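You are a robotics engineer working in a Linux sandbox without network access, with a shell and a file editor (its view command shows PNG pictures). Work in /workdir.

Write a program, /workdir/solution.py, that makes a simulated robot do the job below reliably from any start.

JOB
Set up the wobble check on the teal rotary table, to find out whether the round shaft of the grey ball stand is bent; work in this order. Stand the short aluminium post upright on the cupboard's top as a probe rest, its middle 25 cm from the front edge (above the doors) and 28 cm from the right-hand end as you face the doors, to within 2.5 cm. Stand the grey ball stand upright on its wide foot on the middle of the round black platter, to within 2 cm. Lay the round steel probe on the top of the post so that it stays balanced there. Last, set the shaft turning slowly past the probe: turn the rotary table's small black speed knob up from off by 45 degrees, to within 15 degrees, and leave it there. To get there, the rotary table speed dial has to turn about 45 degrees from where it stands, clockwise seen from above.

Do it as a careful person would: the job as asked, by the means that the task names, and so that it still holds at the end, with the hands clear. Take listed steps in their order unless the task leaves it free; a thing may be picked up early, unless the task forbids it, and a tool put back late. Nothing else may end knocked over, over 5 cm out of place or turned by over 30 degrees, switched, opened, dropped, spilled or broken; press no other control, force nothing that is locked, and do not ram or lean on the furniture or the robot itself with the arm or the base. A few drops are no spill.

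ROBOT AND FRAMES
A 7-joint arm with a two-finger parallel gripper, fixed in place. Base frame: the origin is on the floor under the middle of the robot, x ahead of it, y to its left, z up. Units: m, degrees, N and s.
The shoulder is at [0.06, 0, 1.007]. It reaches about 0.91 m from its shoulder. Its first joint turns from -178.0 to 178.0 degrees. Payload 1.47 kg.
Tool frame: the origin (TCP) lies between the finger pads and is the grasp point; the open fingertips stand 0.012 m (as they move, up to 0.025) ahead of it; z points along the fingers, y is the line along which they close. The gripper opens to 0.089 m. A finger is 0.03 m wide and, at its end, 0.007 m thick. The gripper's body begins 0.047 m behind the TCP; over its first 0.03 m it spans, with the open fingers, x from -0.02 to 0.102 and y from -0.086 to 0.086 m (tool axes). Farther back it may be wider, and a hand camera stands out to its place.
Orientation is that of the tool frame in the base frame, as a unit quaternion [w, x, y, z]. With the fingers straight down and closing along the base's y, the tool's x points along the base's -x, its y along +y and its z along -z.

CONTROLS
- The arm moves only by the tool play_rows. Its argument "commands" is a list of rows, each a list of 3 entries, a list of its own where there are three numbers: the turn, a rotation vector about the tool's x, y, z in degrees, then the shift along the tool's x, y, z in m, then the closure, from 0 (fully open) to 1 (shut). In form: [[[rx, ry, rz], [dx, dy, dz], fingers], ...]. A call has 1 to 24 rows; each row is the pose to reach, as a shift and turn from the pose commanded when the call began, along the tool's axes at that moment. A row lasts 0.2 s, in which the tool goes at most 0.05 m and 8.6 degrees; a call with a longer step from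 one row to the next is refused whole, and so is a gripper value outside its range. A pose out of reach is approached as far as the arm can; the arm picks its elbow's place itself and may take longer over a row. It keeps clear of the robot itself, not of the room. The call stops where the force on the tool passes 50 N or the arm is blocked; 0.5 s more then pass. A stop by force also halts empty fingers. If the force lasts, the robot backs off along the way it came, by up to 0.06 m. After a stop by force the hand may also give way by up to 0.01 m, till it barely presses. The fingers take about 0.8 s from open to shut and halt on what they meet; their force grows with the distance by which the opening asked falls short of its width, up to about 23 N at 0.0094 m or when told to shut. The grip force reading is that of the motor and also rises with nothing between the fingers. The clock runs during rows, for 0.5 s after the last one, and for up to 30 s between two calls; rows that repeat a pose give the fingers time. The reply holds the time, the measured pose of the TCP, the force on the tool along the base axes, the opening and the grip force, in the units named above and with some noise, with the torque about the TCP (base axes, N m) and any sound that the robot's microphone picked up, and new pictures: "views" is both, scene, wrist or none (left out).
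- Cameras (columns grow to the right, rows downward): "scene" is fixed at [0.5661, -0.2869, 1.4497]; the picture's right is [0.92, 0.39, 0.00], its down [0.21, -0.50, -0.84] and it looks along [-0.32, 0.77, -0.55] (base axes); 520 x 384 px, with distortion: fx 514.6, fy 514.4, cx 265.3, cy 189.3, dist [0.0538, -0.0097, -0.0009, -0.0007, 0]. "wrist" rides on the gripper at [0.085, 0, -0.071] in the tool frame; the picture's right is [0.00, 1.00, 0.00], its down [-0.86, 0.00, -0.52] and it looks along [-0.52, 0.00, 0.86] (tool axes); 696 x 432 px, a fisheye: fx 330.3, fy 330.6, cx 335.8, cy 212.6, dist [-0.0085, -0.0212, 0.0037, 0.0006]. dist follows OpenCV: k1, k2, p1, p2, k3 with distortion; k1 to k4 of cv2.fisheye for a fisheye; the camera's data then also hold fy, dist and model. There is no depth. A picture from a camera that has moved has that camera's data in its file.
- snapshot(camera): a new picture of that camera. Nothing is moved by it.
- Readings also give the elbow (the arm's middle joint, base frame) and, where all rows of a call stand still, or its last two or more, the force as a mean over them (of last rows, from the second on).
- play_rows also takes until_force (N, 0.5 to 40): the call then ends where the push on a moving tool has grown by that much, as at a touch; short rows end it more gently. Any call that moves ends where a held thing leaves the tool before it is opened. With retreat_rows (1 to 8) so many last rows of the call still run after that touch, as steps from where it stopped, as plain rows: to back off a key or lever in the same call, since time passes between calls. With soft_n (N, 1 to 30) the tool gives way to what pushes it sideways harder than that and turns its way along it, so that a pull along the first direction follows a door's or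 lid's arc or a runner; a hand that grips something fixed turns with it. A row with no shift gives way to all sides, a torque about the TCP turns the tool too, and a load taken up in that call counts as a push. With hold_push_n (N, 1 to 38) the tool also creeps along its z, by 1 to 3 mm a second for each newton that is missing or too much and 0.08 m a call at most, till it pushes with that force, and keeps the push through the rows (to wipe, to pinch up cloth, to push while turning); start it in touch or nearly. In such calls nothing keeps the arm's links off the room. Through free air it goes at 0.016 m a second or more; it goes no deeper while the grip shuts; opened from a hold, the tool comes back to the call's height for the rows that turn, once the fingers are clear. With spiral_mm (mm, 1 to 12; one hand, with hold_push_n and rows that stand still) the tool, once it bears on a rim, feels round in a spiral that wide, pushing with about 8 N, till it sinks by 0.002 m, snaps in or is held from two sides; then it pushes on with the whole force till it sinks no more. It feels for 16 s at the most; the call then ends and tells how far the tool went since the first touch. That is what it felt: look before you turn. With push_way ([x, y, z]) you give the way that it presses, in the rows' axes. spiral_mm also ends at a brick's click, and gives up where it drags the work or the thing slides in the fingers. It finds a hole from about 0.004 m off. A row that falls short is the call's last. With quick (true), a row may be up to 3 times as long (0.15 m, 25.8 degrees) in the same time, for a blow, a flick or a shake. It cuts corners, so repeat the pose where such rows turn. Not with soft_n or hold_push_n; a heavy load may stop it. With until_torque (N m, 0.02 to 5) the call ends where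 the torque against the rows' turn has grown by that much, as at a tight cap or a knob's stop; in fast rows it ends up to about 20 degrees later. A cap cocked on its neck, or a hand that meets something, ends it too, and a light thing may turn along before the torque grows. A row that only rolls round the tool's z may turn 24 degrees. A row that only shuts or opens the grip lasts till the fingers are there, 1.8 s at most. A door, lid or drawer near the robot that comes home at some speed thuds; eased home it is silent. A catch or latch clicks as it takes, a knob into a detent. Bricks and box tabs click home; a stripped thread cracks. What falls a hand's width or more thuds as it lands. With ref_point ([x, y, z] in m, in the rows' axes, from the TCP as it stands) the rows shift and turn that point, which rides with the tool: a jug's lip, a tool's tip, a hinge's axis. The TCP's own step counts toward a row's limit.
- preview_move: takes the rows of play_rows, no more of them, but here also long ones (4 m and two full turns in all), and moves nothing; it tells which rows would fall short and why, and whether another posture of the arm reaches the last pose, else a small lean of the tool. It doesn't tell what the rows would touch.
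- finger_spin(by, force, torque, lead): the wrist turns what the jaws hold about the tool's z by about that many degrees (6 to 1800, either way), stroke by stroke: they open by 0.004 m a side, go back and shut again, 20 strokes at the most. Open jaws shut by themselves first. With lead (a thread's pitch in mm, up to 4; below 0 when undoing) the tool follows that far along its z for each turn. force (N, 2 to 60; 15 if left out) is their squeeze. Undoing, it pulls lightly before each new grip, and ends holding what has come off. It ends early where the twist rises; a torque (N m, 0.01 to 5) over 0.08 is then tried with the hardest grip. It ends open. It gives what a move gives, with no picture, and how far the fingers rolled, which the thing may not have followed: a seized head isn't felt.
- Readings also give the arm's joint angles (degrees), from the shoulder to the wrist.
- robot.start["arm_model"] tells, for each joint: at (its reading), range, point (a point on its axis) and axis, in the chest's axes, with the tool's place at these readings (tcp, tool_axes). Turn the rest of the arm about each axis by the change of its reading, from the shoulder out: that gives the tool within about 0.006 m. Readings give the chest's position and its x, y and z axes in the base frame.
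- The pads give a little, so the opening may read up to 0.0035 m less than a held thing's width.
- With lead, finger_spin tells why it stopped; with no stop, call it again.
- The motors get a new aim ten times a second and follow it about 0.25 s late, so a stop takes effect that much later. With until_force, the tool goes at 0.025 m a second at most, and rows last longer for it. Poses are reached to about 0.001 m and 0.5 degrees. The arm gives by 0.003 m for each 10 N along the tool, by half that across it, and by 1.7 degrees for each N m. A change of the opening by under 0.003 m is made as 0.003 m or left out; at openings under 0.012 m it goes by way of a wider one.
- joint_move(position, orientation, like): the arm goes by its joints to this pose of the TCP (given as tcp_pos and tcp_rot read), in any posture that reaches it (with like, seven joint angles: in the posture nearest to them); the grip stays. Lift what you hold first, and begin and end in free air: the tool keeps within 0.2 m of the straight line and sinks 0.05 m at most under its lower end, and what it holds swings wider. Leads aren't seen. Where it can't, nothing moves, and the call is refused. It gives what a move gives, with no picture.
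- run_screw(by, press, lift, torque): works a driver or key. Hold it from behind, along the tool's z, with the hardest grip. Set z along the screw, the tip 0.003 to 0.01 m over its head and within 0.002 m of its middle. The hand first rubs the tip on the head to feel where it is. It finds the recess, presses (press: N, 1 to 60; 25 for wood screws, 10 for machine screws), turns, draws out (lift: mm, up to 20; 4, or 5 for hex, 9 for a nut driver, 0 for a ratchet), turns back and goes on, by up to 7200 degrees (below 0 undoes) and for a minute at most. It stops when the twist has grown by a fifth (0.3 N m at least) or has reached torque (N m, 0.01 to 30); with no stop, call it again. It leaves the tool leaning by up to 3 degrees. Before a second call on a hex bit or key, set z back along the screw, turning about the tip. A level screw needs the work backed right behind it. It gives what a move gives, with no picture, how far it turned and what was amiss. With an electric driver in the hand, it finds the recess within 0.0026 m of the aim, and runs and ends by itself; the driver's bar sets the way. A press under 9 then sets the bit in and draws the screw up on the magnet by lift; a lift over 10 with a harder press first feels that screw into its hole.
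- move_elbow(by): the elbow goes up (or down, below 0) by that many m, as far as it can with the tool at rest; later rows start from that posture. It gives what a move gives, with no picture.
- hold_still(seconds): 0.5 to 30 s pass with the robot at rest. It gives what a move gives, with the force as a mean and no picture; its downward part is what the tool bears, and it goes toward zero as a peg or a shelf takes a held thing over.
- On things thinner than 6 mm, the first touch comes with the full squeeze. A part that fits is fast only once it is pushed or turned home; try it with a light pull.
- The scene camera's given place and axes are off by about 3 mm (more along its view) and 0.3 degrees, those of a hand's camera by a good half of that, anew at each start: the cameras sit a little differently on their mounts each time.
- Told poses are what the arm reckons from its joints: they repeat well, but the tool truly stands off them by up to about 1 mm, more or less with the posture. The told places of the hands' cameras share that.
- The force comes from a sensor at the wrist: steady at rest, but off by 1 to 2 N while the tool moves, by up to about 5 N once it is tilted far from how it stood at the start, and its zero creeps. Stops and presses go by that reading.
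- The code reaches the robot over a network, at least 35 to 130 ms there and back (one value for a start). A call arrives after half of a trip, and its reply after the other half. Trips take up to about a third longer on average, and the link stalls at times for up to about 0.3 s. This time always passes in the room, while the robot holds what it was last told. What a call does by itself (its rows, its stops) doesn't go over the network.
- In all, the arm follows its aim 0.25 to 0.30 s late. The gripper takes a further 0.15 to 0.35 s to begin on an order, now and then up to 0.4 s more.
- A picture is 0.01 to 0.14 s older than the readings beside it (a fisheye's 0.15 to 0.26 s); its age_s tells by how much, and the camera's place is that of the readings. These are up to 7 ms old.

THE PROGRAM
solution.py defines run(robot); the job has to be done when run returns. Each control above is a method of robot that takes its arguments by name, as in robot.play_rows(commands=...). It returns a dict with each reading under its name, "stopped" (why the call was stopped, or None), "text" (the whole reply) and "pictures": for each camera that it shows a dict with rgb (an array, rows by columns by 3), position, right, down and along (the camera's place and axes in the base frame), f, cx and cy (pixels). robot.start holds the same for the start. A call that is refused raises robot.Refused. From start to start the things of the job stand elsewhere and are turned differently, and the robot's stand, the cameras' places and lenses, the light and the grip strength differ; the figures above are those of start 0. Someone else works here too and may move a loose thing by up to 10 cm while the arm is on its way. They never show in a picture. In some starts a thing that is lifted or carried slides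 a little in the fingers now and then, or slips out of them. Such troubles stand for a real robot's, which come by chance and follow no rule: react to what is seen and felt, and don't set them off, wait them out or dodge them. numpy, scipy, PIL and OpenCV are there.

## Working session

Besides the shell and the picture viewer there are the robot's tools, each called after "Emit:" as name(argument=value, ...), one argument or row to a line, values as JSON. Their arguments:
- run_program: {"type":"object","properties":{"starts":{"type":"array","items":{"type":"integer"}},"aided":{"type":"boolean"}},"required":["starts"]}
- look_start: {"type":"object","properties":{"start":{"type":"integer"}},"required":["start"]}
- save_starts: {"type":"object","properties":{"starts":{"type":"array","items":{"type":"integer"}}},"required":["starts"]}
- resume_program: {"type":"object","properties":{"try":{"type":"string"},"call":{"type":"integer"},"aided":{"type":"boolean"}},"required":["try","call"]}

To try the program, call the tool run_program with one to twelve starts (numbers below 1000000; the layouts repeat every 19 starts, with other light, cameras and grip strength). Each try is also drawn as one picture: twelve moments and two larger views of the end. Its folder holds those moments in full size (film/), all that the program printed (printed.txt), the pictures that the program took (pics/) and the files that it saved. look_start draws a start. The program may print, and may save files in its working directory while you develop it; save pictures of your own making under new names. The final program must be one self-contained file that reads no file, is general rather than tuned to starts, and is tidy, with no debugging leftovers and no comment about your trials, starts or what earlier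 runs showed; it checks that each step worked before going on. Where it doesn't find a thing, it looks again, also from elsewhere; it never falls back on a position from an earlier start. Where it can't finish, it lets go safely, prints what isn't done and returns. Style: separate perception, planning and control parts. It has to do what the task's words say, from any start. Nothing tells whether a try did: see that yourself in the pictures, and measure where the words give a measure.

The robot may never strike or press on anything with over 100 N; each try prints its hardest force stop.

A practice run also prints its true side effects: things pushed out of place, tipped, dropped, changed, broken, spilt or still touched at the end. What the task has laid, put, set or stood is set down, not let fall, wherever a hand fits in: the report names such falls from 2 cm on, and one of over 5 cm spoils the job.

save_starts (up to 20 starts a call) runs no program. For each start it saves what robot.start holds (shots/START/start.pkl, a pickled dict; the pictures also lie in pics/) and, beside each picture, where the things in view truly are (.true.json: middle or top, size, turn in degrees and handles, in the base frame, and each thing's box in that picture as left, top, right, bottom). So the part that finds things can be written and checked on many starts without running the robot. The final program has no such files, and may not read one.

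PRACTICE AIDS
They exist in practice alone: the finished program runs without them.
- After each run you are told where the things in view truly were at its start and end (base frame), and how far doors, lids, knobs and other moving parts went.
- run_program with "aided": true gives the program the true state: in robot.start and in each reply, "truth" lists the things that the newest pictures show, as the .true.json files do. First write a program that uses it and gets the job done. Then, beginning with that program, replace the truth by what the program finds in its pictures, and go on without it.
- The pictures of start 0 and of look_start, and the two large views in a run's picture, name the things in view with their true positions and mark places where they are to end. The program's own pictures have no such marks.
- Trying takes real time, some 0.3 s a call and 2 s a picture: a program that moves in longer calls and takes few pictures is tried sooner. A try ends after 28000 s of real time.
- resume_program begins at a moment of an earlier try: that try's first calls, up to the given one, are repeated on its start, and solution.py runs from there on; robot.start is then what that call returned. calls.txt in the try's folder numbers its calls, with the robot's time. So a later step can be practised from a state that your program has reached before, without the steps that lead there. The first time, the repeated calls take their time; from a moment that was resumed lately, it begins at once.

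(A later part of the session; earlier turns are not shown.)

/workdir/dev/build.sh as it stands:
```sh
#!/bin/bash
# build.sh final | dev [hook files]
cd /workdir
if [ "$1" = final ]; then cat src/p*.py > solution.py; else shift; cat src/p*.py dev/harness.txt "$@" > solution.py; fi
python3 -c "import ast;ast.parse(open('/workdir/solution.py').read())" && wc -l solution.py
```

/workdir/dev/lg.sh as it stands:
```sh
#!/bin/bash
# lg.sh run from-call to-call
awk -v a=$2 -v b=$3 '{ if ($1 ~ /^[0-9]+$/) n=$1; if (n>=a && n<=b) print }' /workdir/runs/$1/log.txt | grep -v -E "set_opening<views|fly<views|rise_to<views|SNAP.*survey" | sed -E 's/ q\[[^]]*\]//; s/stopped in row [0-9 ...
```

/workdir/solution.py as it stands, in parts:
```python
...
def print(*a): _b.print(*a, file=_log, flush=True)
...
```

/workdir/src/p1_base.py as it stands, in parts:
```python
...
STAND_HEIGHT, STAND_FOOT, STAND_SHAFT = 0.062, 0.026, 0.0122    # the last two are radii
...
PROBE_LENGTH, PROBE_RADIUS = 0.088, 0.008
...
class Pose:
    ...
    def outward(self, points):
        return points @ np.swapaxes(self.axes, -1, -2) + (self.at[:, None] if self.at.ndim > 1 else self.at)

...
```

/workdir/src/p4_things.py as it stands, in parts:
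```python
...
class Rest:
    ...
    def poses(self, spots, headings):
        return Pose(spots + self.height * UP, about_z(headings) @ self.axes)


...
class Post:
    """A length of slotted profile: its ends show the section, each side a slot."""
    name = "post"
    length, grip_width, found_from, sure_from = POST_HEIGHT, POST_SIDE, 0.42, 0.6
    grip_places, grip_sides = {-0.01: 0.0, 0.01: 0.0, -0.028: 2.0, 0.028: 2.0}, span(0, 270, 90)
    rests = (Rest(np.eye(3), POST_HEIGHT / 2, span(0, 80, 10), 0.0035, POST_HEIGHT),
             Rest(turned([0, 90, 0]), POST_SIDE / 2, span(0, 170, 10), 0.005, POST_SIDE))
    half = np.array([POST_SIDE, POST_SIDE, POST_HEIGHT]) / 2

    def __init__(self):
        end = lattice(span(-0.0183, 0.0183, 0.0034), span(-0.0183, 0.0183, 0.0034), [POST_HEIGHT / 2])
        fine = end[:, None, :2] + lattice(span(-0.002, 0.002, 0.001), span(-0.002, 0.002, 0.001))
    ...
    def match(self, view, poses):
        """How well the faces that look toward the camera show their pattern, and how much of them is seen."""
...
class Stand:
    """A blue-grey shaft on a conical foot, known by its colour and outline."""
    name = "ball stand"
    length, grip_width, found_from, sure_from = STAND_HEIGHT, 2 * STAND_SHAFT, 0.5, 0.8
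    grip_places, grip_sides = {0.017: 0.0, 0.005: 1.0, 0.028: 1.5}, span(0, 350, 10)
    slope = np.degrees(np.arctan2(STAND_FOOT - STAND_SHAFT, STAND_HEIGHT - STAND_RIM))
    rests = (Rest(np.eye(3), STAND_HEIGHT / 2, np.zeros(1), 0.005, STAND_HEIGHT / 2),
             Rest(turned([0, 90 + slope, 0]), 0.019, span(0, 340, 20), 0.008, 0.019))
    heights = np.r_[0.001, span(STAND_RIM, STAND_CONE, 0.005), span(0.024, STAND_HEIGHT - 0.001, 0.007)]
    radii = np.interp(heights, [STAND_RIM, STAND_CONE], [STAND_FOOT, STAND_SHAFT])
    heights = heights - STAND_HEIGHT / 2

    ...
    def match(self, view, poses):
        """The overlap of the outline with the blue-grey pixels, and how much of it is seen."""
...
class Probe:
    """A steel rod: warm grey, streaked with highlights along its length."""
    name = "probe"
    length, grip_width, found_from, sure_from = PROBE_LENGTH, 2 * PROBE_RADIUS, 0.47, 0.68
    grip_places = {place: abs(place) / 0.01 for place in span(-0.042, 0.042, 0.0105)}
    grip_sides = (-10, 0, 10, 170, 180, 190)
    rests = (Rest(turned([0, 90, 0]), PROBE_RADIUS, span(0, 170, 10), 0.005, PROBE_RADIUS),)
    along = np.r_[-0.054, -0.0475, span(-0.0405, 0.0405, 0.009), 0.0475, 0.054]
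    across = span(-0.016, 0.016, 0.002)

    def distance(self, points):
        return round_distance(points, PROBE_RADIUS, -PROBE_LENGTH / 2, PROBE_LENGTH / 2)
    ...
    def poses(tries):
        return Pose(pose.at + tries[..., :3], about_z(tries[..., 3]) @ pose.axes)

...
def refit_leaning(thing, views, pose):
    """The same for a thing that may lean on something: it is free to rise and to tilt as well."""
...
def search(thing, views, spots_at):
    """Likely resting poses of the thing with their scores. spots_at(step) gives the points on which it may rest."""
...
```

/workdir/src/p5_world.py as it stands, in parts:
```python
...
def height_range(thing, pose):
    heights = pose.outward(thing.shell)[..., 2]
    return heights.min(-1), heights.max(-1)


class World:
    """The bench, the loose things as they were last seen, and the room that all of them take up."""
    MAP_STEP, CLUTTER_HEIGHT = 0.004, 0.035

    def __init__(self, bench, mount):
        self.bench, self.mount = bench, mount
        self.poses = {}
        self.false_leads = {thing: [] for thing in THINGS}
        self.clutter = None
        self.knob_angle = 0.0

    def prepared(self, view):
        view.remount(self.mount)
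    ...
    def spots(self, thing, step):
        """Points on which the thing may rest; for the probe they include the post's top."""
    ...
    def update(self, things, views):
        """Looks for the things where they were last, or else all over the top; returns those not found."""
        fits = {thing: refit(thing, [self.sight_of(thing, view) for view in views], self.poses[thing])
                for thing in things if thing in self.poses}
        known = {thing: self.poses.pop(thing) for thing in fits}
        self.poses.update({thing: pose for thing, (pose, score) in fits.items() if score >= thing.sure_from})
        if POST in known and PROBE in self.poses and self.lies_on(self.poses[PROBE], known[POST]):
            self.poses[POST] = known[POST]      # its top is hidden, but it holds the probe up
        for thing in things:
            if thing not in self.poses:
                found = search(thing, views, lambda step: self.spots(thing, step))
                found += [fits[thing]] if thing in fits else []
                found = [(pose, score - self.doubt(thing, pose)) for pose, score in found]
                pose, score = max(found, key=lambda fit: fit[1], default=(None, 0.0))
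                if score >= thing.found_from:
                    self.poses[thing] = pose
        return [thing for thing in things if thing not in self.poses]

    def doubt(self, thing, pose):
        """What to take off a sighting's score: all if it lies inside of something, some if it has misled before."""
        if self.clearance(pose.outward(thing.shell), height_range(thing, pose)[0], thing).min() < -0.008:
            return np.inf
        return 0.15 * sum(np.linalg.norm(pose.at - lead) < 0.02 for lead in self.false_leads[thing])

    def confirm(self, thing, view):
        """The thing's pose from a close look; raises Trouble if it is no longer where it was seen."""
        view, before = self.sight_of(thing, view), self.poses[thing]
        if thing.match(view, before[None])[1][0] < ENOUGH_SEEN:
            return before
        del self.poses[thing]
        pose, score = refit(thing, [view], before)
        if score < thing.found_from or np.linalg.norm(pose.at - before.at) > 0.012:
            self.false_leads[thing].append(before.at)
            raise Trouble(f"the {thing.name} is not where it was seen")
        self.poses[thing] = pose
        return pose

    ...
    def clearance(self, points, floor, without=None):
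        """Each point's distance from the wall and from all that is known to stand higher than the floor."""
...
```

```bash
cd /workdir; python3 - <<'EOF'
import glob,re,collections
D=collections.defaultdict(list)
for f in sorted(glob.glob('/workdir/runs/0*/log.txt')):
    if f<'/workdir/runs/007': continue
    Ls=open(f).read().split('\n')
    for a,b in zip(Ls,Ls[1:]):
        if 'SNAP' in a and 'take' in a and 'refit' in b:
            m=re.match(r'\s+refit (.*?) \[.* (\S+)$',b); D[m[1]].append(float(m[2]))
for k,v in D.items(): v.sort(); print(k,len(v),[x for x in v if x<0.66][:60])
EOF
python3 - <<'EOF'
def sub(f,a,b,n=1):
    s=open(f).read(); assert s.count(a)>=1,(f,a); open(f,'w').write(s.replace(a,b,n))
sub('/workdir/src/p5_world.py','''                found = search(thing, views, lambda step: self.spots(thing, step))
                found += [fits[thing]] if thing in fits else []
                found = [(pose, score - self.doubt(thing, pose)) for pose, score in found]
                pose, score = max(found, key=lambda fit: fit[1], default=(None, 0.0))
                if score >= thing.found_from:
                    self.poses[thing] = pose
        return [thing for thing in things if thing not in self.poses]

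    def doubt(self, thing, pose):
        """What to take off a sighting's score: all if it lies inside of something, some if it has misled before."""
        if self.clearance(pose.outward(thing.shell), height_range(thing, pose)[0], thing).min() < -0.008:
            return np.inf
''','''                self.find(thing, views, [fits[thing]] if thing in fits else [])
        return [thing for thing in things if thing not in self.poses]

    def find(self, thing, views, fits):
        """Notes the best of the given fits and of those from all over the top, if it is good enough."""
        fits = fits + search(thing, views, partial(self.spots, thing))
        fits.sort(key=lambda fit: self.doubt(thing, fit[0]) - fit[1])
        if fits and fits[0][1] < thing.sure_from:
            leaning = [refit_leaning(thing, views, pose) for pose, _ in fits[:3]]
            fits += [(pose, score - self.LEANING_DOUBT) for pose, score in leaning]
        fits = [(pose, score - self.doubt(thing, pose)) for pose, score in fits]
        pose, score = max(fits, key=lambda fit: fit[1], default=(None, 0.0))
        if score >= thing.found_from:
            self.poses[thing] = pose

    def doubt(self, thing, pose):
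        """What to take off a sighting's score: all if it is inside of something, some if it has misled before."""
        points, floor = pose.outward(thing.shell), height_range(thing, pose)[0]
        if min(self.clearance(points, floor, thing).min(), floor - self.bench.top) < -0.008:
            return np.inf
''')
sub('/workdir/src/p5_world.py','''    MAP_STEP, CLUTTER_HEIGHT = 0.004, 0.035
''','''    MAP_STEP, CLUTTER_HEIGHT = 0.004, 0.035
    LEANING_DOUBT = 0.12        # by so much a leaning pose has to fit better than a plain one
''')
EOF
```

```text
post 191 [0.09, 0.23, 0.42, 0.44, 0.52, 0.52, 0.53, 0.54, 0.55, 0.55, 0.59, 0.59, 0.61, 0.63, 0.65, 0.65, 0.65]
ball stand 202 [0.0, 0.0, 0.01, 0.39, 0.39, 0.39, 0.39, 0.42, 0.42, 0.42, 0.43, 0.43, 0.44, 0.44, 0.44, 0.44, 0.45, 0.45, 0.45, 0.45, 0.45, 0.46, 0.49, 0.51, 0.53, 0.61, 0.61, 0.61, 0.61, 0.62, 0.62, 0.62, 0.64, 0.65]
probe 160 [0.0, 0.0, 0.0, 0.01, 0.04, 0.04, 0.37, 0.43, 0.44, 0.51, 0.59, 0.59, 0.59, 0.59, 0.6, 0.62, 0.62, 0.63, 0.63, 0.64, 0.65]
```

```bash
cd /workdir; python3 - <<'EOF'
def sub(f,a,b,n=1):
    s=open(f).read(); assert s.count(a)>=1,(f,a); open(f,'w').write(s.replace(a,b,n))
sub('src/p4_things.py','POST_SIDE, 0.42, 0.6','POST_SIDE, 0.48, 0.6')
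sub('src/p4_things.py','2 * STAND_SHAFT, 0.5, 0.8','2 * STAND_SHAFT, 0.54, 0.77')
sub('src/p4_things.py','2 * PROBE_RADIUS, 0.47, 0.68','2 * PROBE_RADIUS, 0.52, 0.68')
sub('src/p5_world.py','if score < thing.found_from or np.linalg.norm(pose.at - before.at) > 0.012:','if score < 0.85 * thing.found_from or np.linalg.norm(pose.at - before.at) > 0.012:')
EOF
dev/build.sh dev dev/hook_tight.txt
```

```text
1666 solution.py
```

Emit:
run_program(
  starts=[38,39,40,41,42,43,44,45],
  aided=true,
)

```text
start 38: the program ran to its end; ended at 310 s after 154 calls; force stops 0; side effects: none; picture: runs/018_start38/film.png
truly, at the start (base frame, m): short aluminium post middle [0.509, 0.29, 0.924], turned 97.0 degrees; side cupboard top top [0.506, 0.77, 0.82], turned -90.0 degrees; grey ball stand middle [0.455, 0.419, 0.851], turned 151.0 degrees; platter top top [0.525, 0.27, 0.884], turned 180.0 degrees; steel probe middle [0.333, 0.434, 0.828], turned 106.0 degrees; short post top top [0.509, 0.29, 0.964], turned 85.0 degrees; rotary table speed dial middle [0.4, 0.27, 0.887], turned to 0.0 degrees (shut 0.0, open 180.0); rotary table platter middle [0.525, 0.27, 0.88], turned to -0.0 degrees (shut 0.0, open 360.0); rotary table middle [0.48, 0.27, 0.847], turned 180.0 degrees
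truly, at the end (base frame, m): short aluminium post middle [0.526, 0.398, 0.86], turned 90.0 degrees; side cupboard top top [0.506, 0.77, 0.82], turned -90.0 degrees; grey ball stand middle [0.524, 0.268, 0.915], turned 151.0 degrees; platter top top [0.525, 0.27, 0.884], turned -176.0 degrees; steel probe middle [0.522, 0.394, 0.908], turned 89.0 degrees; short post top top [0.526, 0.398, 0.9], turned 78.0 degrees; rotary table speed dial middle [0.4, 0.27, 0.887], turned to 45.2 degrees (shut 0.0, open 180.0); rotary table platter middle [0.525, 0.27, 0.88], turned to 4.5 degrees (shut 0.0, open 360.0); rotary table middle [0.48, 0.27, 0.847], turned -180.0 degrees; rotary table plug middle [0.738, 0.41, 0.95], turned -90.0 degrees; rotary table cord middle [0.681, 0.354, 0.845]; charger plug middle [0.738, 0.55, 0.95], turned -90.0 degrees; right charger spring contact middle [0.396, 0.562, 0.844], slid to -0.0 (shut 0.0, open 0.003); battery charger middle [0.42, 0.59, 0.833], turned -180.0 degrees; charger cord middle [0.623, 0.58, 0.84]; left charger spring contact middle [0.396, 0.618, 0.844], slid to -0.0 (shut 0.0, open 0.003)
truly, parts that move: rotary table speed dial turns from 0 (shut) to 180 (open) degrees: 0 at the start, 0 to 45.2 on the way, 45.2 at the end; rotary table platter turns from 0 (shut) to 360 (open) degrees: -0 at the start, -0.6 to 4.5 on the way, 4.5 at the end; right charger spring contact slides from 0 (shut) to 3 (open) mm: -0 at the start, -0 to -0 on the way, -0 at the end; left charger spring contact slides from 0 (shut) to 3 (open) mm: -0 at the start, -0 to -0 on the way, -0 at the end
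FORCED ball stand [-0.042  0.093]; FORCED probe [-0.049  0.122]; The wobble check is set up.; real 280; 2 slips

start 39: the program ran to its end; ended at 422 s after 206 calls; force stops 0; side effects: none; picture: runs/018_start39/film.png
truly, at the start (base frame, m): short aluminium post middle [0.492, 0.263, 0.924], turned -111.0 degrees; side cupboard top top [0.506, 0.77, 0.82], turned -90.0 degrees; grey ball stand middle [0.455, 0.423, 0.851], turned -155.0 degrees; platter top top [0.525, 0.27, 0.884], turned 180.0 degrees; steel probe middle [0.363, 0.45, 0.828], turned 12.0 degrees; short post top top [0.492, 0.263, 0.964], turned -123.0 degrees; rotary table speed dial middle [0.4, 0.27, 0.887], turned to 0.0 degrees (shut 0.0, open 180.0)
truly, at the end (base frame, m): short aluminium post middle [0.526, 0.401, 0.86], turned -90.0 degrees; side cupboard top top [0.506, 0.77, 0.82], turned -90.0 degrees; grey ball stand middle [0.525, 0.268, 0.915], turned -36.0 degrees; platter top top [0.525, 0.27, 0.884], turned -180.0 degrees; steel probe middle [0.524, 0.402, 0.908], turned 90.0 degrees; short post top top [0.526, 0.401, 0.9], turned -102.0 degrees; rotary table speed dial middle [0.4, 0.27, 0.887], turned to 45.1 degrees (shut 0.0, open 180.0); rotary table platter middle [0.525, 0.27, 0.88], turned to 0.3 degrees (shut 0.0, open 360.0); rotary table middle [0.48, 0.27, 0.847], turned 180.0 degrees; rotary table plug middle [0.738, 0.41, 0.95], turned -90.0 degrees; rotary table cord middle [0.681, 0.354, 0.845]; charger plug middle [0.738, 0.55, 0.95], turned -90.0 degrees; battery charger middle [0.422, 0.587, 0.833], turned -180.0 degrees; charger cord middle [0.625, 0.58, 0.84]
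truly, parts that move: rotary table speed dial turns from 0 (shut) to 180 (open) degrees: 0 at the start, 0 to 45.1 on the way, 45.1 at the end; rotary table platter turns from 0 (shut) to 360 (open) degrees: 0 at the start, 0 to 0.3 on the way, 0.3 at the end; right charger spring contact slides from 0 (shut) to 3 (open) mm: -0 at the start, -0 to -0 on the way, -0 at the end; left charger spring contact slides from 0 (shut) to 3 (open) mm: -0 at the start, -0 to -0 on the way, -0 at the end; right side cupboard door turns from 0 (shut) to 108 (open) degrees: 0 at the start, 0 to 0 on the way, 0 at the end
FORCED ball stand [-0.052  0.087]; fingers met something on their way; fingers met something on their way; fingers met something on their way; fingers met something on their way; FORCED probe [-0.045  0.129]; The wobble check is set up.; real 362; 2 slips

start 40: the program ran to its end; ended at 308 s after 160 calls; force stops 0; side effects: none; picture: runs/018_start40/film.png
truly, at the start (base frame, m): short aluminium post middle [0.499, 0.292, 0.924], turned 34.0 degrees; side cupboard top top [0.506, 0.77, 0.82], turned -90.0 degrees; grey ball stand middle [0.441, 0.408, 0.851], turned 159.0 degrees; platter top top [0.525, 0.27, 0.884], turned 180.0 degrees; steel probe middle [0.35, 0.45, 0.828], turned -90.0 degrees; short post top top [0.499, 0.292, 0.964], turned 22.0 degrees; rotary table speed dial middle [0.4, 0.27, 0.887], turned to 0.0 degrees (shut 0.0, open 180.0)
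truly, at the end (base frame, m): short aluminium post middle [0.525, 0.397, 0.86], turned 0.0 degrees; side cupboard top top [0.506, 0.77, 0.82], turned -90.0 degrees; grey ball stand middle [0.524, 0.269, 0.915], turned 156.0 degrees; platter top top [0.525, 0.27, 0.884], turned -180.0 degrees; steel probe middle [0.525, 0.397, 0.908], turned -90.0 degrees; short post top top [0.525, 0.397, 0.9], turned -12.0 degrees; rotary table speed dial middle [0.4, 0.27, 0.887], turned to 44.8 degrees (shut 0.0, open 180.0); rotary table platter middle [0.525, 0.27, 0.88], turned to 0.4 degrees (shut 0.0, open 360.0); rotary table middle [0.48, 0.27, 0.847], turned 180.0 degrees; rotary table plug middle [0.738, 0.41, 0.95], turned -90.0 degrees; rotary table cord middle [0.681, 0.354, 0.845]; charger plug middle [0.738, 0.55, 0.95], turned -90.0 degrees; right charger spring contact middle [0.396, 0.562, 0.844], slid to -0.0 (shut 0.0, open 0.003); battery charger middle [0.42, 0.59, 0.833], turned 180.0 degrees; charger cord middle [0.624, 0.58, 0.84]; left charger spring contact middle [0.397, 0.618, 0.844], slid to -0.0 (shut 0.0, open 0.003)
truly, parts that move: rotary table speed dial turns from 0 (shut) to 180 (open) degrees: 0 at the start, 0 to 45 on the way, 44.8 at the end; rotary table platter turns from 0 (shut) to 360 (open) degrees: -0 at the start, -0 to 0.4 on the way, 0.4 at the end; left charger spring contact slides from 0 (shut) to 3 (open) mm: -0 at the start, -0 to -0 on the way, -0 at the end; right charger spring contact slides from 0 (shut) to 3 (open) mm: -0 at the start, -0 to -0 on the way, -0 at the end
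FORCED ball stand [-0.108  0.096]; FORCED probe [-0.085  0.107]; The wobble check is set up.; real 282; 2 slips

start 41: the program ran to its end; ended at 302 s after 154 calls; force stops 0; side effects: none; picture: runs/018_start41/film.png
truly, at the start (base frame, m): short aluminium post middle [0.508, 0.158, 0.924], turned -2.0 degrees; side cupboard top top [0.506, 0.67, 0.82], turned -90.0 degrees; grey ball stand middle [0.453, 0.362, 0.851], turned 97.0 degrees; platter top top [0.525, 0.17, 0.884], turned 180.0 degrees; steel probe middle [0.36, 0.331, 0.828], turned 55.0 degrees; short post top top [0.508, 0.158, 0.964], turned -14.0 degrees; rotary table speed dial middle [0.4, 0.17, 0.887], turned to 0.0 degrees (shut 0.0, open 180.0); battery charger middle [0.42, 0.49, 0.833], turned 180.0 degrees; white rechargeable battery middle [0.37, 0.622, 0.831], turned 180.0 degrees; white rechargeable battery middle [0.37, 0.662, 0.831], turned 180.0 degrees; rotary table platter middle [0.525, 0.17, 0.88], turned to 0.0 degrees (shut 0.0, open 360.0); rotary table middle [0.48, 0.17, 0.847], turned 180.0 degrees; battery tray middle [0.37, 0.68, 0.828], turned 180.0 degrees; green rechargeable battery middle [0.37, 0.702, 0.831], turned 180.0 degrees; charger cord middle [0.624, 0.48, 0.84]
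truly, at the end (base frame, m): short aluminium post middle [0.527, 0.301, 0.86], turned 0.0 degrees; side cupboard top top [0.506, 0.67, 0.82], turned -90.0 degrees; grey ball stand middle [0.526, 0.17, 0.915], turned 106.0 degrees; platter top top [0.525, 0.17, 0.884], turned -180.0 degrees; steel probe middle [0.528, 0.301, 0.908], turned 90.0 degrees; short post top top [0.527, 0.301, 0.9], turned -12.0 degrees; rotary table speed dial middle [0.4, 0.17, 0.887], turned to 45.2 degrees (shut 0.0, open 180.0); rotary table platter middle [0.525, 0.17, 0.88], turned to 0.3 degrees (shut 0.0, open 360.0); rotary table middle [0.48, 0.17, 0.847], turned 180.0 degrees; rotary table plug middle [0.738, 0.31, 0.95], turned -90.0 degrees; rotary table cord middle [0.681, 0.254, 0.845]; right charger spring contact middle [0.396, 0.462, 0.844], slid to -0.0 (shut 0.0, open 0.003); charger plug middle [0.738, 0.45, 0.95], turned -90.0 degrees; battery charger middle [0.42, 0.49, 0.833], turned 180.0 degrees; charger cord middle [0.624, 0.48, 0.84]; left charger spring contact middle [0.396, 0.518, 0.844], slid to -0.0 (shut 0.0, open 0.003)
truly, parts that move: rotary table speed dial turns from 0 (shut) to 180 (open) degrees: 0 at the start, 0 to 45.2 on the way, 45.2 at the end; rotary table platter turns from 0 (shut) to 360 (open) degrees: 0 at the start, 0 to 0.3 on the way, 0.3 at the end; left charger spring contact slides from 0 (shut) to 3 (open) mm: -0 at the start, -0 to -0 on the way, -0 at the end; right charger spring contact slides from 0 (shut) to 3 (open) mm: -0 at the start, -0 to -0 on the way, -0 at the end
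probe is not where it was seen.; FORCED probe [-0.045  0.13 ]; The wobble check is set up.; real 287; 3 slips

start 42: the program ran to its end; ended at 580 s after 247 calls; force stops 0; side effects: probe tipped; probe was dropped, not set down; picture: runs/018_start42/film.png
truly, at the start (base frame, m): short aluminium post middle [0.527, 0.255, 0.924], turned -138.0 degrees; side cupboard top top [0.506, 0.72, 0.82], turned -90.0 degrees; grey ball stand middle [0.456, 0.362, 0.851], turned -107.0 degrees; platter top top [0.525, 0.22, 0.884], turned 180.0 degrees; steel probe middle [0.358, 0.389, 0.828], turned 44.0 degrees; short post top top [0.527, 0.255, 0.964], turned -150.0 degrees; rotary table speed dial middle [0.4, 0.22, 0.887], turned to 0.0 degrees (shut 0.0, open 180.0)
truly, at the end (base frame, m): short aluminium post middle [0.526, 0.351, 0.86], turned -90.0 degrees; side cupboard top top [0.506, 0.72, 0.82], turned -90.0 degrees; grey ball stand middle [0.524, 0.219, 0.915], turned -105.0 degrees; platter top top [0.525, 0.22, 0.884], turned 180.0 degrees; steel probe middle [0.446, 0.321, 0.861], turned 96.0 degrees; short post top top [0.526, 0.351, 0.9], turned -102.0 degrees; rotary table speed dial middle [0.4, 0.22, 0.887], turned to 0.0 degrees (shut 0.0, open 180.0); rotary table platter middle [0.525, 0.22, 0.88], turned to -0.1 degrees (shut 0.0, open 360.0); rotary table middle [0.48, 0.22, 0.847], turned 180.0 degrees; rotary table plug middle [0.738, 0.36, 0.95], turned -90.0 degrees; rotary table cord middle [0.681, 0.304, 0.845]; charger plug middle [0.738, 0.5, 0.95], turned -90.0 degrees; battery charger middle [0.42, 0.54, 0.833], turned 180.0 degrees; charger cord middle [0.624, 0.53, 0.84]; left charger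 spring contact middle [0.397, 0.568, 0.844], slid to -0.0 (shut 0.0, open 0.003); white rechargeable battery middle [0.37, 0.672, 0.831], turned 180.0 degrees
truly, parts that move: rotary table speed dial turns from 0 (shut) to 180 (open) degrees: 0 at the start, 0 to 0 on the way, 0 at the end; rotary table platter turns from 0 (shut) to 360 (open) degrees: -0 at the start, -0.7 to -0 on the way, -0.1 at the end; left charger spring contact slides from 0 (shut) to 3 (open) mm: -0 at the start, -0 to -0 on the way, -0 at the end; right charger spring contact slides from 0 (shut) to 3 (open) mm: -0 at the start, -0 to -0 on the way, -0 at the end; right side cupboard door turns from 0 (shut) to 108 (open) degrees: 0 at the start, 0 to 0 on the way, 0 at the end
FORCED ball stand [-0.077  0.105]; FORCED probe [-0.082  0.102]; probe is not where it was seen.; probe is not to be seen.; probe is not where it was seen.; probe is not to be seen.; probe is not where it was seen.; probe is not to be seen.; probe is not to be seen.; probe is not where it was seen.; Not done: laying the probe on the ; real 560; 3 slips

start 43: the program ran to its end; ended at 302 s after 141 calls; force stops 0; side effects: none; picture: runs/018_start43/film.png
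truly, at the start (base frame, m): short aluminium post middle [0.485, 0.247, 0.924], turned 90.0 degrees; side cupboard top top [0.506, 0.72, 0.82], turned -90.0 degrees; grey ball stand middle [0.404, 0.366, 0.851], turned 18.0 degrees; platter top top [0.525, 0.22, 0.884], turned 180.0 degrees; steel probe middle [0.34, 0.381, 0.828], turned 81.0 degrees; short post top top [0.485, 0.247, 0.964], turned 78.0 degrees; rotary table speed dial middle [0.4, 0.22, 0.887], turned to 0.0 degrees (shut 0.0, open 180.0); rotary table platter middle [0.525, 0.22, 0.88], turned to -0.0 degrees (shut 0.0, open 360.0); rotary table middle [0.48, 0.22, 0.847], turned 180.0 degrees
truly, at the end (base frame, m): short aluminium post middle [0.529, 0.354, 0.86], turned 87.0 degrees; side cupboard top top [0.506, 0.72, 0.82], turned -90.0 degrees; grey ball stand middle [0.535, 0.217, 0.915], turned -21.0 degrees; platter top top [0.525, 0.22, 0.884], turned 179.0 degrees; steel probe middle [0.53, 0.352, 0.908], turned -90.0 degrees; short post top top [0.529, 0.354, 0.9], turned 75.0 degrees; rotary table speed dial middle [0.4, 0.22, 0.887], turned to 45.8 degrees (shut 0.0, open 180.0); rotary table platter middle [0.525, 0.22, 0.88], turned to -1.1 degrees (shut 0.0, open 360.0); rotary table middle [0.48, 0.22, 0.847], turned 180.0 degrees; rotary table plug middle [0.738, 0.36, 0.95], turned -90.0 degrees; rotary table cord middle [0.681, 0.304, 0.845]; charger plug middle [0.738, 0.5, 0.95], turned -90.0 degrees; right charger spring contact middle [0.397, 0.514, 0.844], slid to -0.0 (shut 0.0, open 0.003); battery charger middle [0.421, 0.542, 0.833], turned -180.0 degrees; charger cord middle [0.624, 0.531, 0.84]; left charger spring contact middle [0.397, 0.57, 0.844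], slid to -0.0 (shut 0.0, open 0.003)
truly, parts that move: rotary table speed dial turns from 0 (shut) to 180 (open) degrees: 0 at the start, 0 to 45.8 on the way, 45.8 at the end; rotary table platter turns from 0 (shut) to 360 (open) degrees: -0 at the start, -1.1 to -0 on the way, -1.1 at the end; left charger spring contact slides from 0 (shut) to 3 (open) mm: -0 at the start, -0 to -0 on the way, -0 at the end; right charger spring contact slides from 0 (shut) to 3 (open) mm: -0 at the start, -0 to -0 on the way, -0 at the end; right side cupboard door turns from 0 (shut) to 108 (open) degrees: 0 at the start, 0 to 0 on the way, 0 at the end
FORCED ball stand [-0.097  0.099]; probe is not where it was seen.; FORCED probe [-0.066  0.105]; The wobble check is set up.; real 301; 2 slips

start 44: the program ran to its end; ended at 288 s after 129 calls; force stops 0; side effects: none; picture: runs/018_start44/film.png
truly, at the start (base frame, m): short aluminium post middle [0.513, 0.244, 0.924], turned -17.0 degrees; side cupboard top top [0.506, 0.72, 0.82], turned -90.0 degrees; grey ball stand middle [0.479, 0.436, 0.851], turned -13.0 degrees; platter top top [0.525, 0.22, 0.884], turned 180.0 degrees; steel probe middle [0.352, 0.413, 0.828], turned -4.0 degrees; short post top top [0.513, 0.244, 0.964], turned -29.0 degrees; rotary table speed dial middle [0.4, 0.22, 0.887], turned to 0.0 degrees (shut 0.0, open 180.0)
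truly, at the end (base frame, m): short aluminium post middle [0.524, 0.35, 0.86], turned 0.0 degrees; side cupboard top top [0.506, 0.72, 0.82], turned -90.0 degrees; grey ball stand middle [0.533, 0.216, 0.915], turned -60.0 degrees; platter top top [0.525, 0.22, 0.884], turned -178.0 degrees; steel probe middle [0.524, 0.348, 0.908], turned -90.0 degrees; short post top top [0.524, 0.35, 0.9], turned -12.0 degrees; rotary table speed dial middle [0.4, 0.22, 0.887], turned to 44.3 degrees (shut 0.0, open 180.0); rotary table platter middle [0.525, 0.22, 0.88], turned to 1.9 degrees (shut 0.0, open 360.0); rotary table middle [0.48, 0.22, 0.847], turned 180.0 degrees; rotary table plug middle [0.738, 0.36, 0.95], turned -90.0 degrees; rotary table cord middle [0.681, 0.304, 0.845]; charger plug middle [0.738, 0.5, 0.95], turned -90.0 degrees; battery charger middle [0.42, 0.54, 0.833], turned 180.0 degrees; charger cord middle [0.624, 0.53, 0.84]; left charger spring contact middle [0.397, 0.568, 0.844], slid to -0.0 (shut 0.0, open 0.003)
truly, parts that move: rotary table speed dial turns from 0 (shut) to 180 (open) degrees: 0 at the start, 0 to 44.3 on the way, 44.3 at the end; rotary table platter turns from 0 (shut) to 360 (open) degrees: -0 at the start, -0 to 1.9 on the way, 1.9 at the end; left charger spring contact slides from 0 (shut) to 3 (open) mm: -0 at the start, -0 to -0 on the way, -0 at the end; right charger spring contact slides from 0 (shut) to 3 (open) mm: -0 at the start, -0 to -0 on the way, -0 at the end
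FORCED ball stand [-0.08   0.108]; FORCED probe [-0.039  0.1  ]; The wobble check is set up.; real 287; 2 slips

start 45: the program ran to its end; ended at 365 s after 129 calls; force stops 0; side effects: peg tipped; peg was dropped, not set down; picture: runs/018_start45/film.png
truly, at the start (base frame, m): short aluminium post middle [0.579, 0.227, 0.924], turned 111.0 degrees; side cupboard top top [0.506, 0.72, 0.82], turned -90.0 degrees; grey ball stand middle [0.494, 0.42, 0.851], turned -73.0 degrees; platter top top [0.525, 0.22, 0.884], turned 180.0 degrees; steel probe middle [0.4, 0.401, 0.828], turned -76.0 degrees; short post top top [0.579, 0.227, 0.964], turned 99.0 degrees; rotary table speed dial middle [0.4, 0.22, 0.887], turned to 0.0 degrees (shut 0.0, open 180.0); rotary table platter middle [0.525, 0.22, 0.88], turned to -0.0 degrees (shut 0.0, open 360.0); rotary table middle [0.48, 0.22, 0.847], turned 180.0 degrees
truly, at the end (base frame, m): short aluminium post middle [0.527, 0.352, 0.86], turned 90.0 degrees; side cupboard top top [0.506, 0.72, 0.82], turned -90.0 degrees; grey ball stand middle [0.49, 0.343, 0.839], turned -149.0 degrees; platter top top [0.525, 0.22, 0.884], turned 180.0 degrees; steel probe middle [0.395, 0.402, 0.828], turned -60.0 degrees; short post top top [0.527, 0.352, 0.9], turned 78.0 degrees; rotary table speed dial middle [0.4, 0.22, 0.887], turned to 0.0 degrees (shut 0.0, open 180.0); rotary table platter middle [0.525, 0.22, 0.88], turned to -0.0 degrees (shut 0.0, open 360.0); rotary table middle [0.48, 0.22, 0.847], turned 180.0 degrees; rotary table plug middle [0.738, 0.36, 0.95], turned -90.0 degrees; rotary table cord middle [0.681, 0.304, 0.845]; charger plug middle [0.738, 0.5,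 0.95], turned -90.0 degrees; right charger spring contact middle [0.396, 0.512, 0.844], slid to -0.0 (shut 0.0, open 0.003); battery charger middle [0.42, 0.54, 0.833], turned -180.0 degrees; charger cord middle [0.623, 0.53, 0.84]; left charger spring contact middle [0.396, 0.568, 0.844], slid to -0.0 (shut 0.0, open 0.003)
truly, parts that move: rotary table speed dial turns from 0 (shut) to 180 (open) degrees: 0 at the start, 0 to 0 on the way, 0 at the end; rotary table platter turns from 0 (shut) to 360 (open) degrees: -0 at the start, -0 to -0 on the way, -0 at the end; right charger spring contact slides from 0 (shut) to 3 (open) mm: -0 at the start, -0 to -0 on the way, -0 at the end; left charger spring contact slides from 0 (shut) to 3 (open) mm: -0 at the start, -0 to -0 on the way, -0 at the end; right side cupboard door turns from 0 (shut) to 108 (open) degrees: 0 at the start, 0 to 0 on the way, 0 at the end
FORCED ball stand [-0.113  0.109]; Trouble: there is no room to move ; Trouble: there is no room to move ; Trouble: there is no room to move ; Trouble: there is no room to move ; Trouble: there is no room to move ; Trouble: there is no room to move ; Trouble: there is no room to move ; Trouble: there is no room to move ; Trouble: there is no room to move ; Not done: standing the ball stand ; real 408; 1 slips
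```

```bash
cd /workdir; for s in 42 45 39; do echo == $s; grep -n -E "FORCED|Trouble|SNAP.*(survey|take)|search" runs/018_start$s/log.txt | sed -n '/FORCED/,$p' | sed -E 's/view<[a-z_<]*//; s/\|.*//' | cut -c1-150 > /tmp/l$s.txt; done; sed -n '/FORCED probe/,$p' /tmp/l42.txt | head -16; head -8 /tmp/l45.txt; dev/lg.sh 018_start39 45 120 170 | grep -E "Trouble|feel_down<take|SNAP.*take|close_on" | head -24
```

```text
== 42
== 45
== 39
133:FORCED probe [-0.082  0.102]
135:Trouble: the probe slipped out of the fingers.
139:106 SNAP 22   P[0.526,0.351,0.86]/-90/0 S[0.524,0.219,0.915]/-105/0 R[0.446,0.321,0.861]/96/62
141:108 SNAP 23   P[0.526,0.351,0.86]/-90/0 S[0.524,0.219,0.915]/-105/0 R[0.446,0.321,0.861]/96/62
144:      search ball stand 3s [0.521,0.223,0.916] ax[0.0,0.0,1.0] 0.69 
145:      search probe 4s [0.468,0.529,0.829] ax[-0.03,1.0,0.0] 0.41 
147:110 SNAP 24   P[0.526,0.351,0.86]/-90/0 S[0.524,0.219,0.915]/-105/0 R[0.446,0.321,0.861]/96/62
149:112 SNAP 25   P[0.526,0.351,0.86]/-90/0 S[0.524,0.219,0.915]/-105/0 R[0.446,0.321,0.861]/96/62
150:      search probe 3s [0.396,0.146,0.884] ax[1.0,0.01,0.0] 0.44 
153:115 SNAP 26   P[0.526,0.351,0.86]/-90/0 S[0.524,0.219,0.915]/-105/0 R[0.446,0.321,0.861]/96/62
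155:117 SNAP 27   P[0.526,0.351,0.86]/-90/0 S[0.524,0.219,0.915]/-105/0 R[0.446,0.321,0.861]/96/62
156:      search probe 3s [0.463,0.562,0.829] ax[-0.02,1.0,0.0] 0.55 
159:120 SNAP 28   P[0.526,0.351,0.86]/-90/0 S[0.524,0.219,0.915]/-105/0 R[0.446,0.321,0.861]/96/62
161:Trouble: the probe is not where it was seen.
166:125 SNAP 29   P[0.526,0.351,0.86]/-90/0 S[0.524,0.219,0.915]/-105/0 R[0.446,0.321,0.861]/96/62
168:127 SNAP 30   P[0.526,0.351,0.86]/-90/0 S[0.524,0.219,0.915]/-105/0 R[0.446,0.321,0.861]/96/62
53:FORCED ball stand [-0.113  0.109]
55:Trouble: the ball stand slipped out of the fingers.
59:45 SNAP 10   P[0.527,0.352,0.86]/90/0 S[0.49,0.343,0.839]/-149/103 R[0.42,0.407,0.828]/-76/144
61:47 SNAP 11   P[0.527,0.352,0.86]/90/0 S[0.49,0.343,0.839]/-149/103 R[0.42,0.407,0.828]/-76/144
64:      search ball stand 2s [0.49,0.344,0.838] ax[-0.05,0.97,-0.23] 0.61 
65:      search probe 11s [0.42,0.406,0.827] ax[-0.24,0.97,0.0] 0.95 
68:50 SNAP 12   P[0.527,0.352,0.86]/90/0 S[0.49,0.343,0.839]/-149/103 R[0.42,0.407,0.828]/-76/144
71:52 SNAP 13   P[0.527,0.352,0.86]/90/0 S[0.49,0.343,0.839]/-149/103 R[0.42,0.407,0.828]/-76/144
50 SNAP 12 view<look<take<work  P[0.526,0.401,0.86]/-90/0 S[0.461,0.502,0.839]/122/103 R[0.358,0.468,0.828]/14/145
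52 SNAP 13 view<look<take<work  P[0.526,0.401,0.86]/-90/0 S[0.461,0.502,0.839]/122/103 R[0.358,0.468,0.828]/14/145
53 feel_down<take<work p[0.4475,0.507,0.8818] a[165.0,-44.0,-0.0] F[0.1,0.0,-0.4] w0.0547   
54 feel_down<take<work p[0.4477,0.5076,0.8702] a[165.0,-43.0,-0.0] F[0.0,-0.1,0.4] w0.0547 STOP touch
55 feel_down<take<work p[0.4475,0.5071,0.8702] a[165.0,-44.0,-0.0] F[-0.1,-0.2,0.3] w0.0547 STOP touch
Trouble: the fingers met something on their way to the ball stand.
64 SNAP 16 view<look<take<work  P[0.526,0.401,0.86]/-90/0 S[0.461,0.502,0.839]/122/103 R[0.358,0.468,0.828]/14/145
66 SNAP 17 view<look<take<work  P[0.526,0.401,0.86]/-90/0 S[0.461,0.502,0.839]/122/103 R[0.358,0.468,0.828]/14/145
67 feel_down<take<work p[0.4415,0.5067,0.8733] a[-14.0,58.0,-0.0] F[-0.1,-0.1,-0.6] w0.0384   
68 feel_down<take<work p[0.4418,0.5064,0.8575] a[-14.0,58.0,0.0] F[0.4,0.1,0.3] w0.0384 STOP touch
69 feel_down<take<work p[0.4418,0.5066,0.8573] a[-14.0,59.0,0.0] F[0.2,-0.3,0.3] w0.0384 STOP touch
Trouble: the fingers met something on their way to the ball stand.
78 SNAP 20 view<look<take<work  P[0.526,0.401,0.86]/-90/0 S[0.461,0.502,0.839]/122/103 R[0.358,0.468,0.828]/14/145
80 SNAP 21 view<look<take<work  P[0.526,0.401,0.86]/-90/0 S[0.461,0.502,0.839]/122/103 R[0.358,0.468,0.828]/14/145
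81 feel_down<take<work p[0.4456,0.5082,0.8869] a[160.0,-44.0,20.0] F[0.1,-0.3,-0.5] w0.0547   
82 feel_down<take<work p[0.4467,0.5076,0.8697] a[160.0,-44.0,19.0] F[0.1,-0.6,0.4] w0.0545 STOP touch
83 feel_down<take<work p[0.4467,0.5079,0.8697] a[160.0,-44.0,19.0] F[0.0,-0.8,0.6] w0.0545 STOP touch
Trouble: the fingers met something on their way to the ball stand.
92 SNAP 24 view<look<take<work  P[0.526,0.401,0.86]/-90/0 S[0.461,0.502,0.839]/122/103 R[0.358,0.468,0.828]/14/145
94 SNAP 25 view<look<take<work  P[0.526,0.401,0.86]/-90/0 S[0.461,0.502,0.839]/122/103 R[0.358,0.468,0.828]/14/145
95 feel_down<take<work p[0.4312,0.5159,0.8828] a[-19.0,54.0,-19.0] F[0.1,-0.1,-0.6] w0.0384   
96 feel_down<take<work p[0.4313,0.5155,0.8678] a[-19.0,54.0,-19.0] F[0.2,-0.2,0.0] w0.0384 STOP touch
97 feel_down<take<work p[0.4314,0.5156,0.8678] a[-19.0,54.0,-19.0] F[0.5,-0.4,0.2] w0.0384 STOP touch
Trouble: the fingers met something on their way to the ball stand.
```

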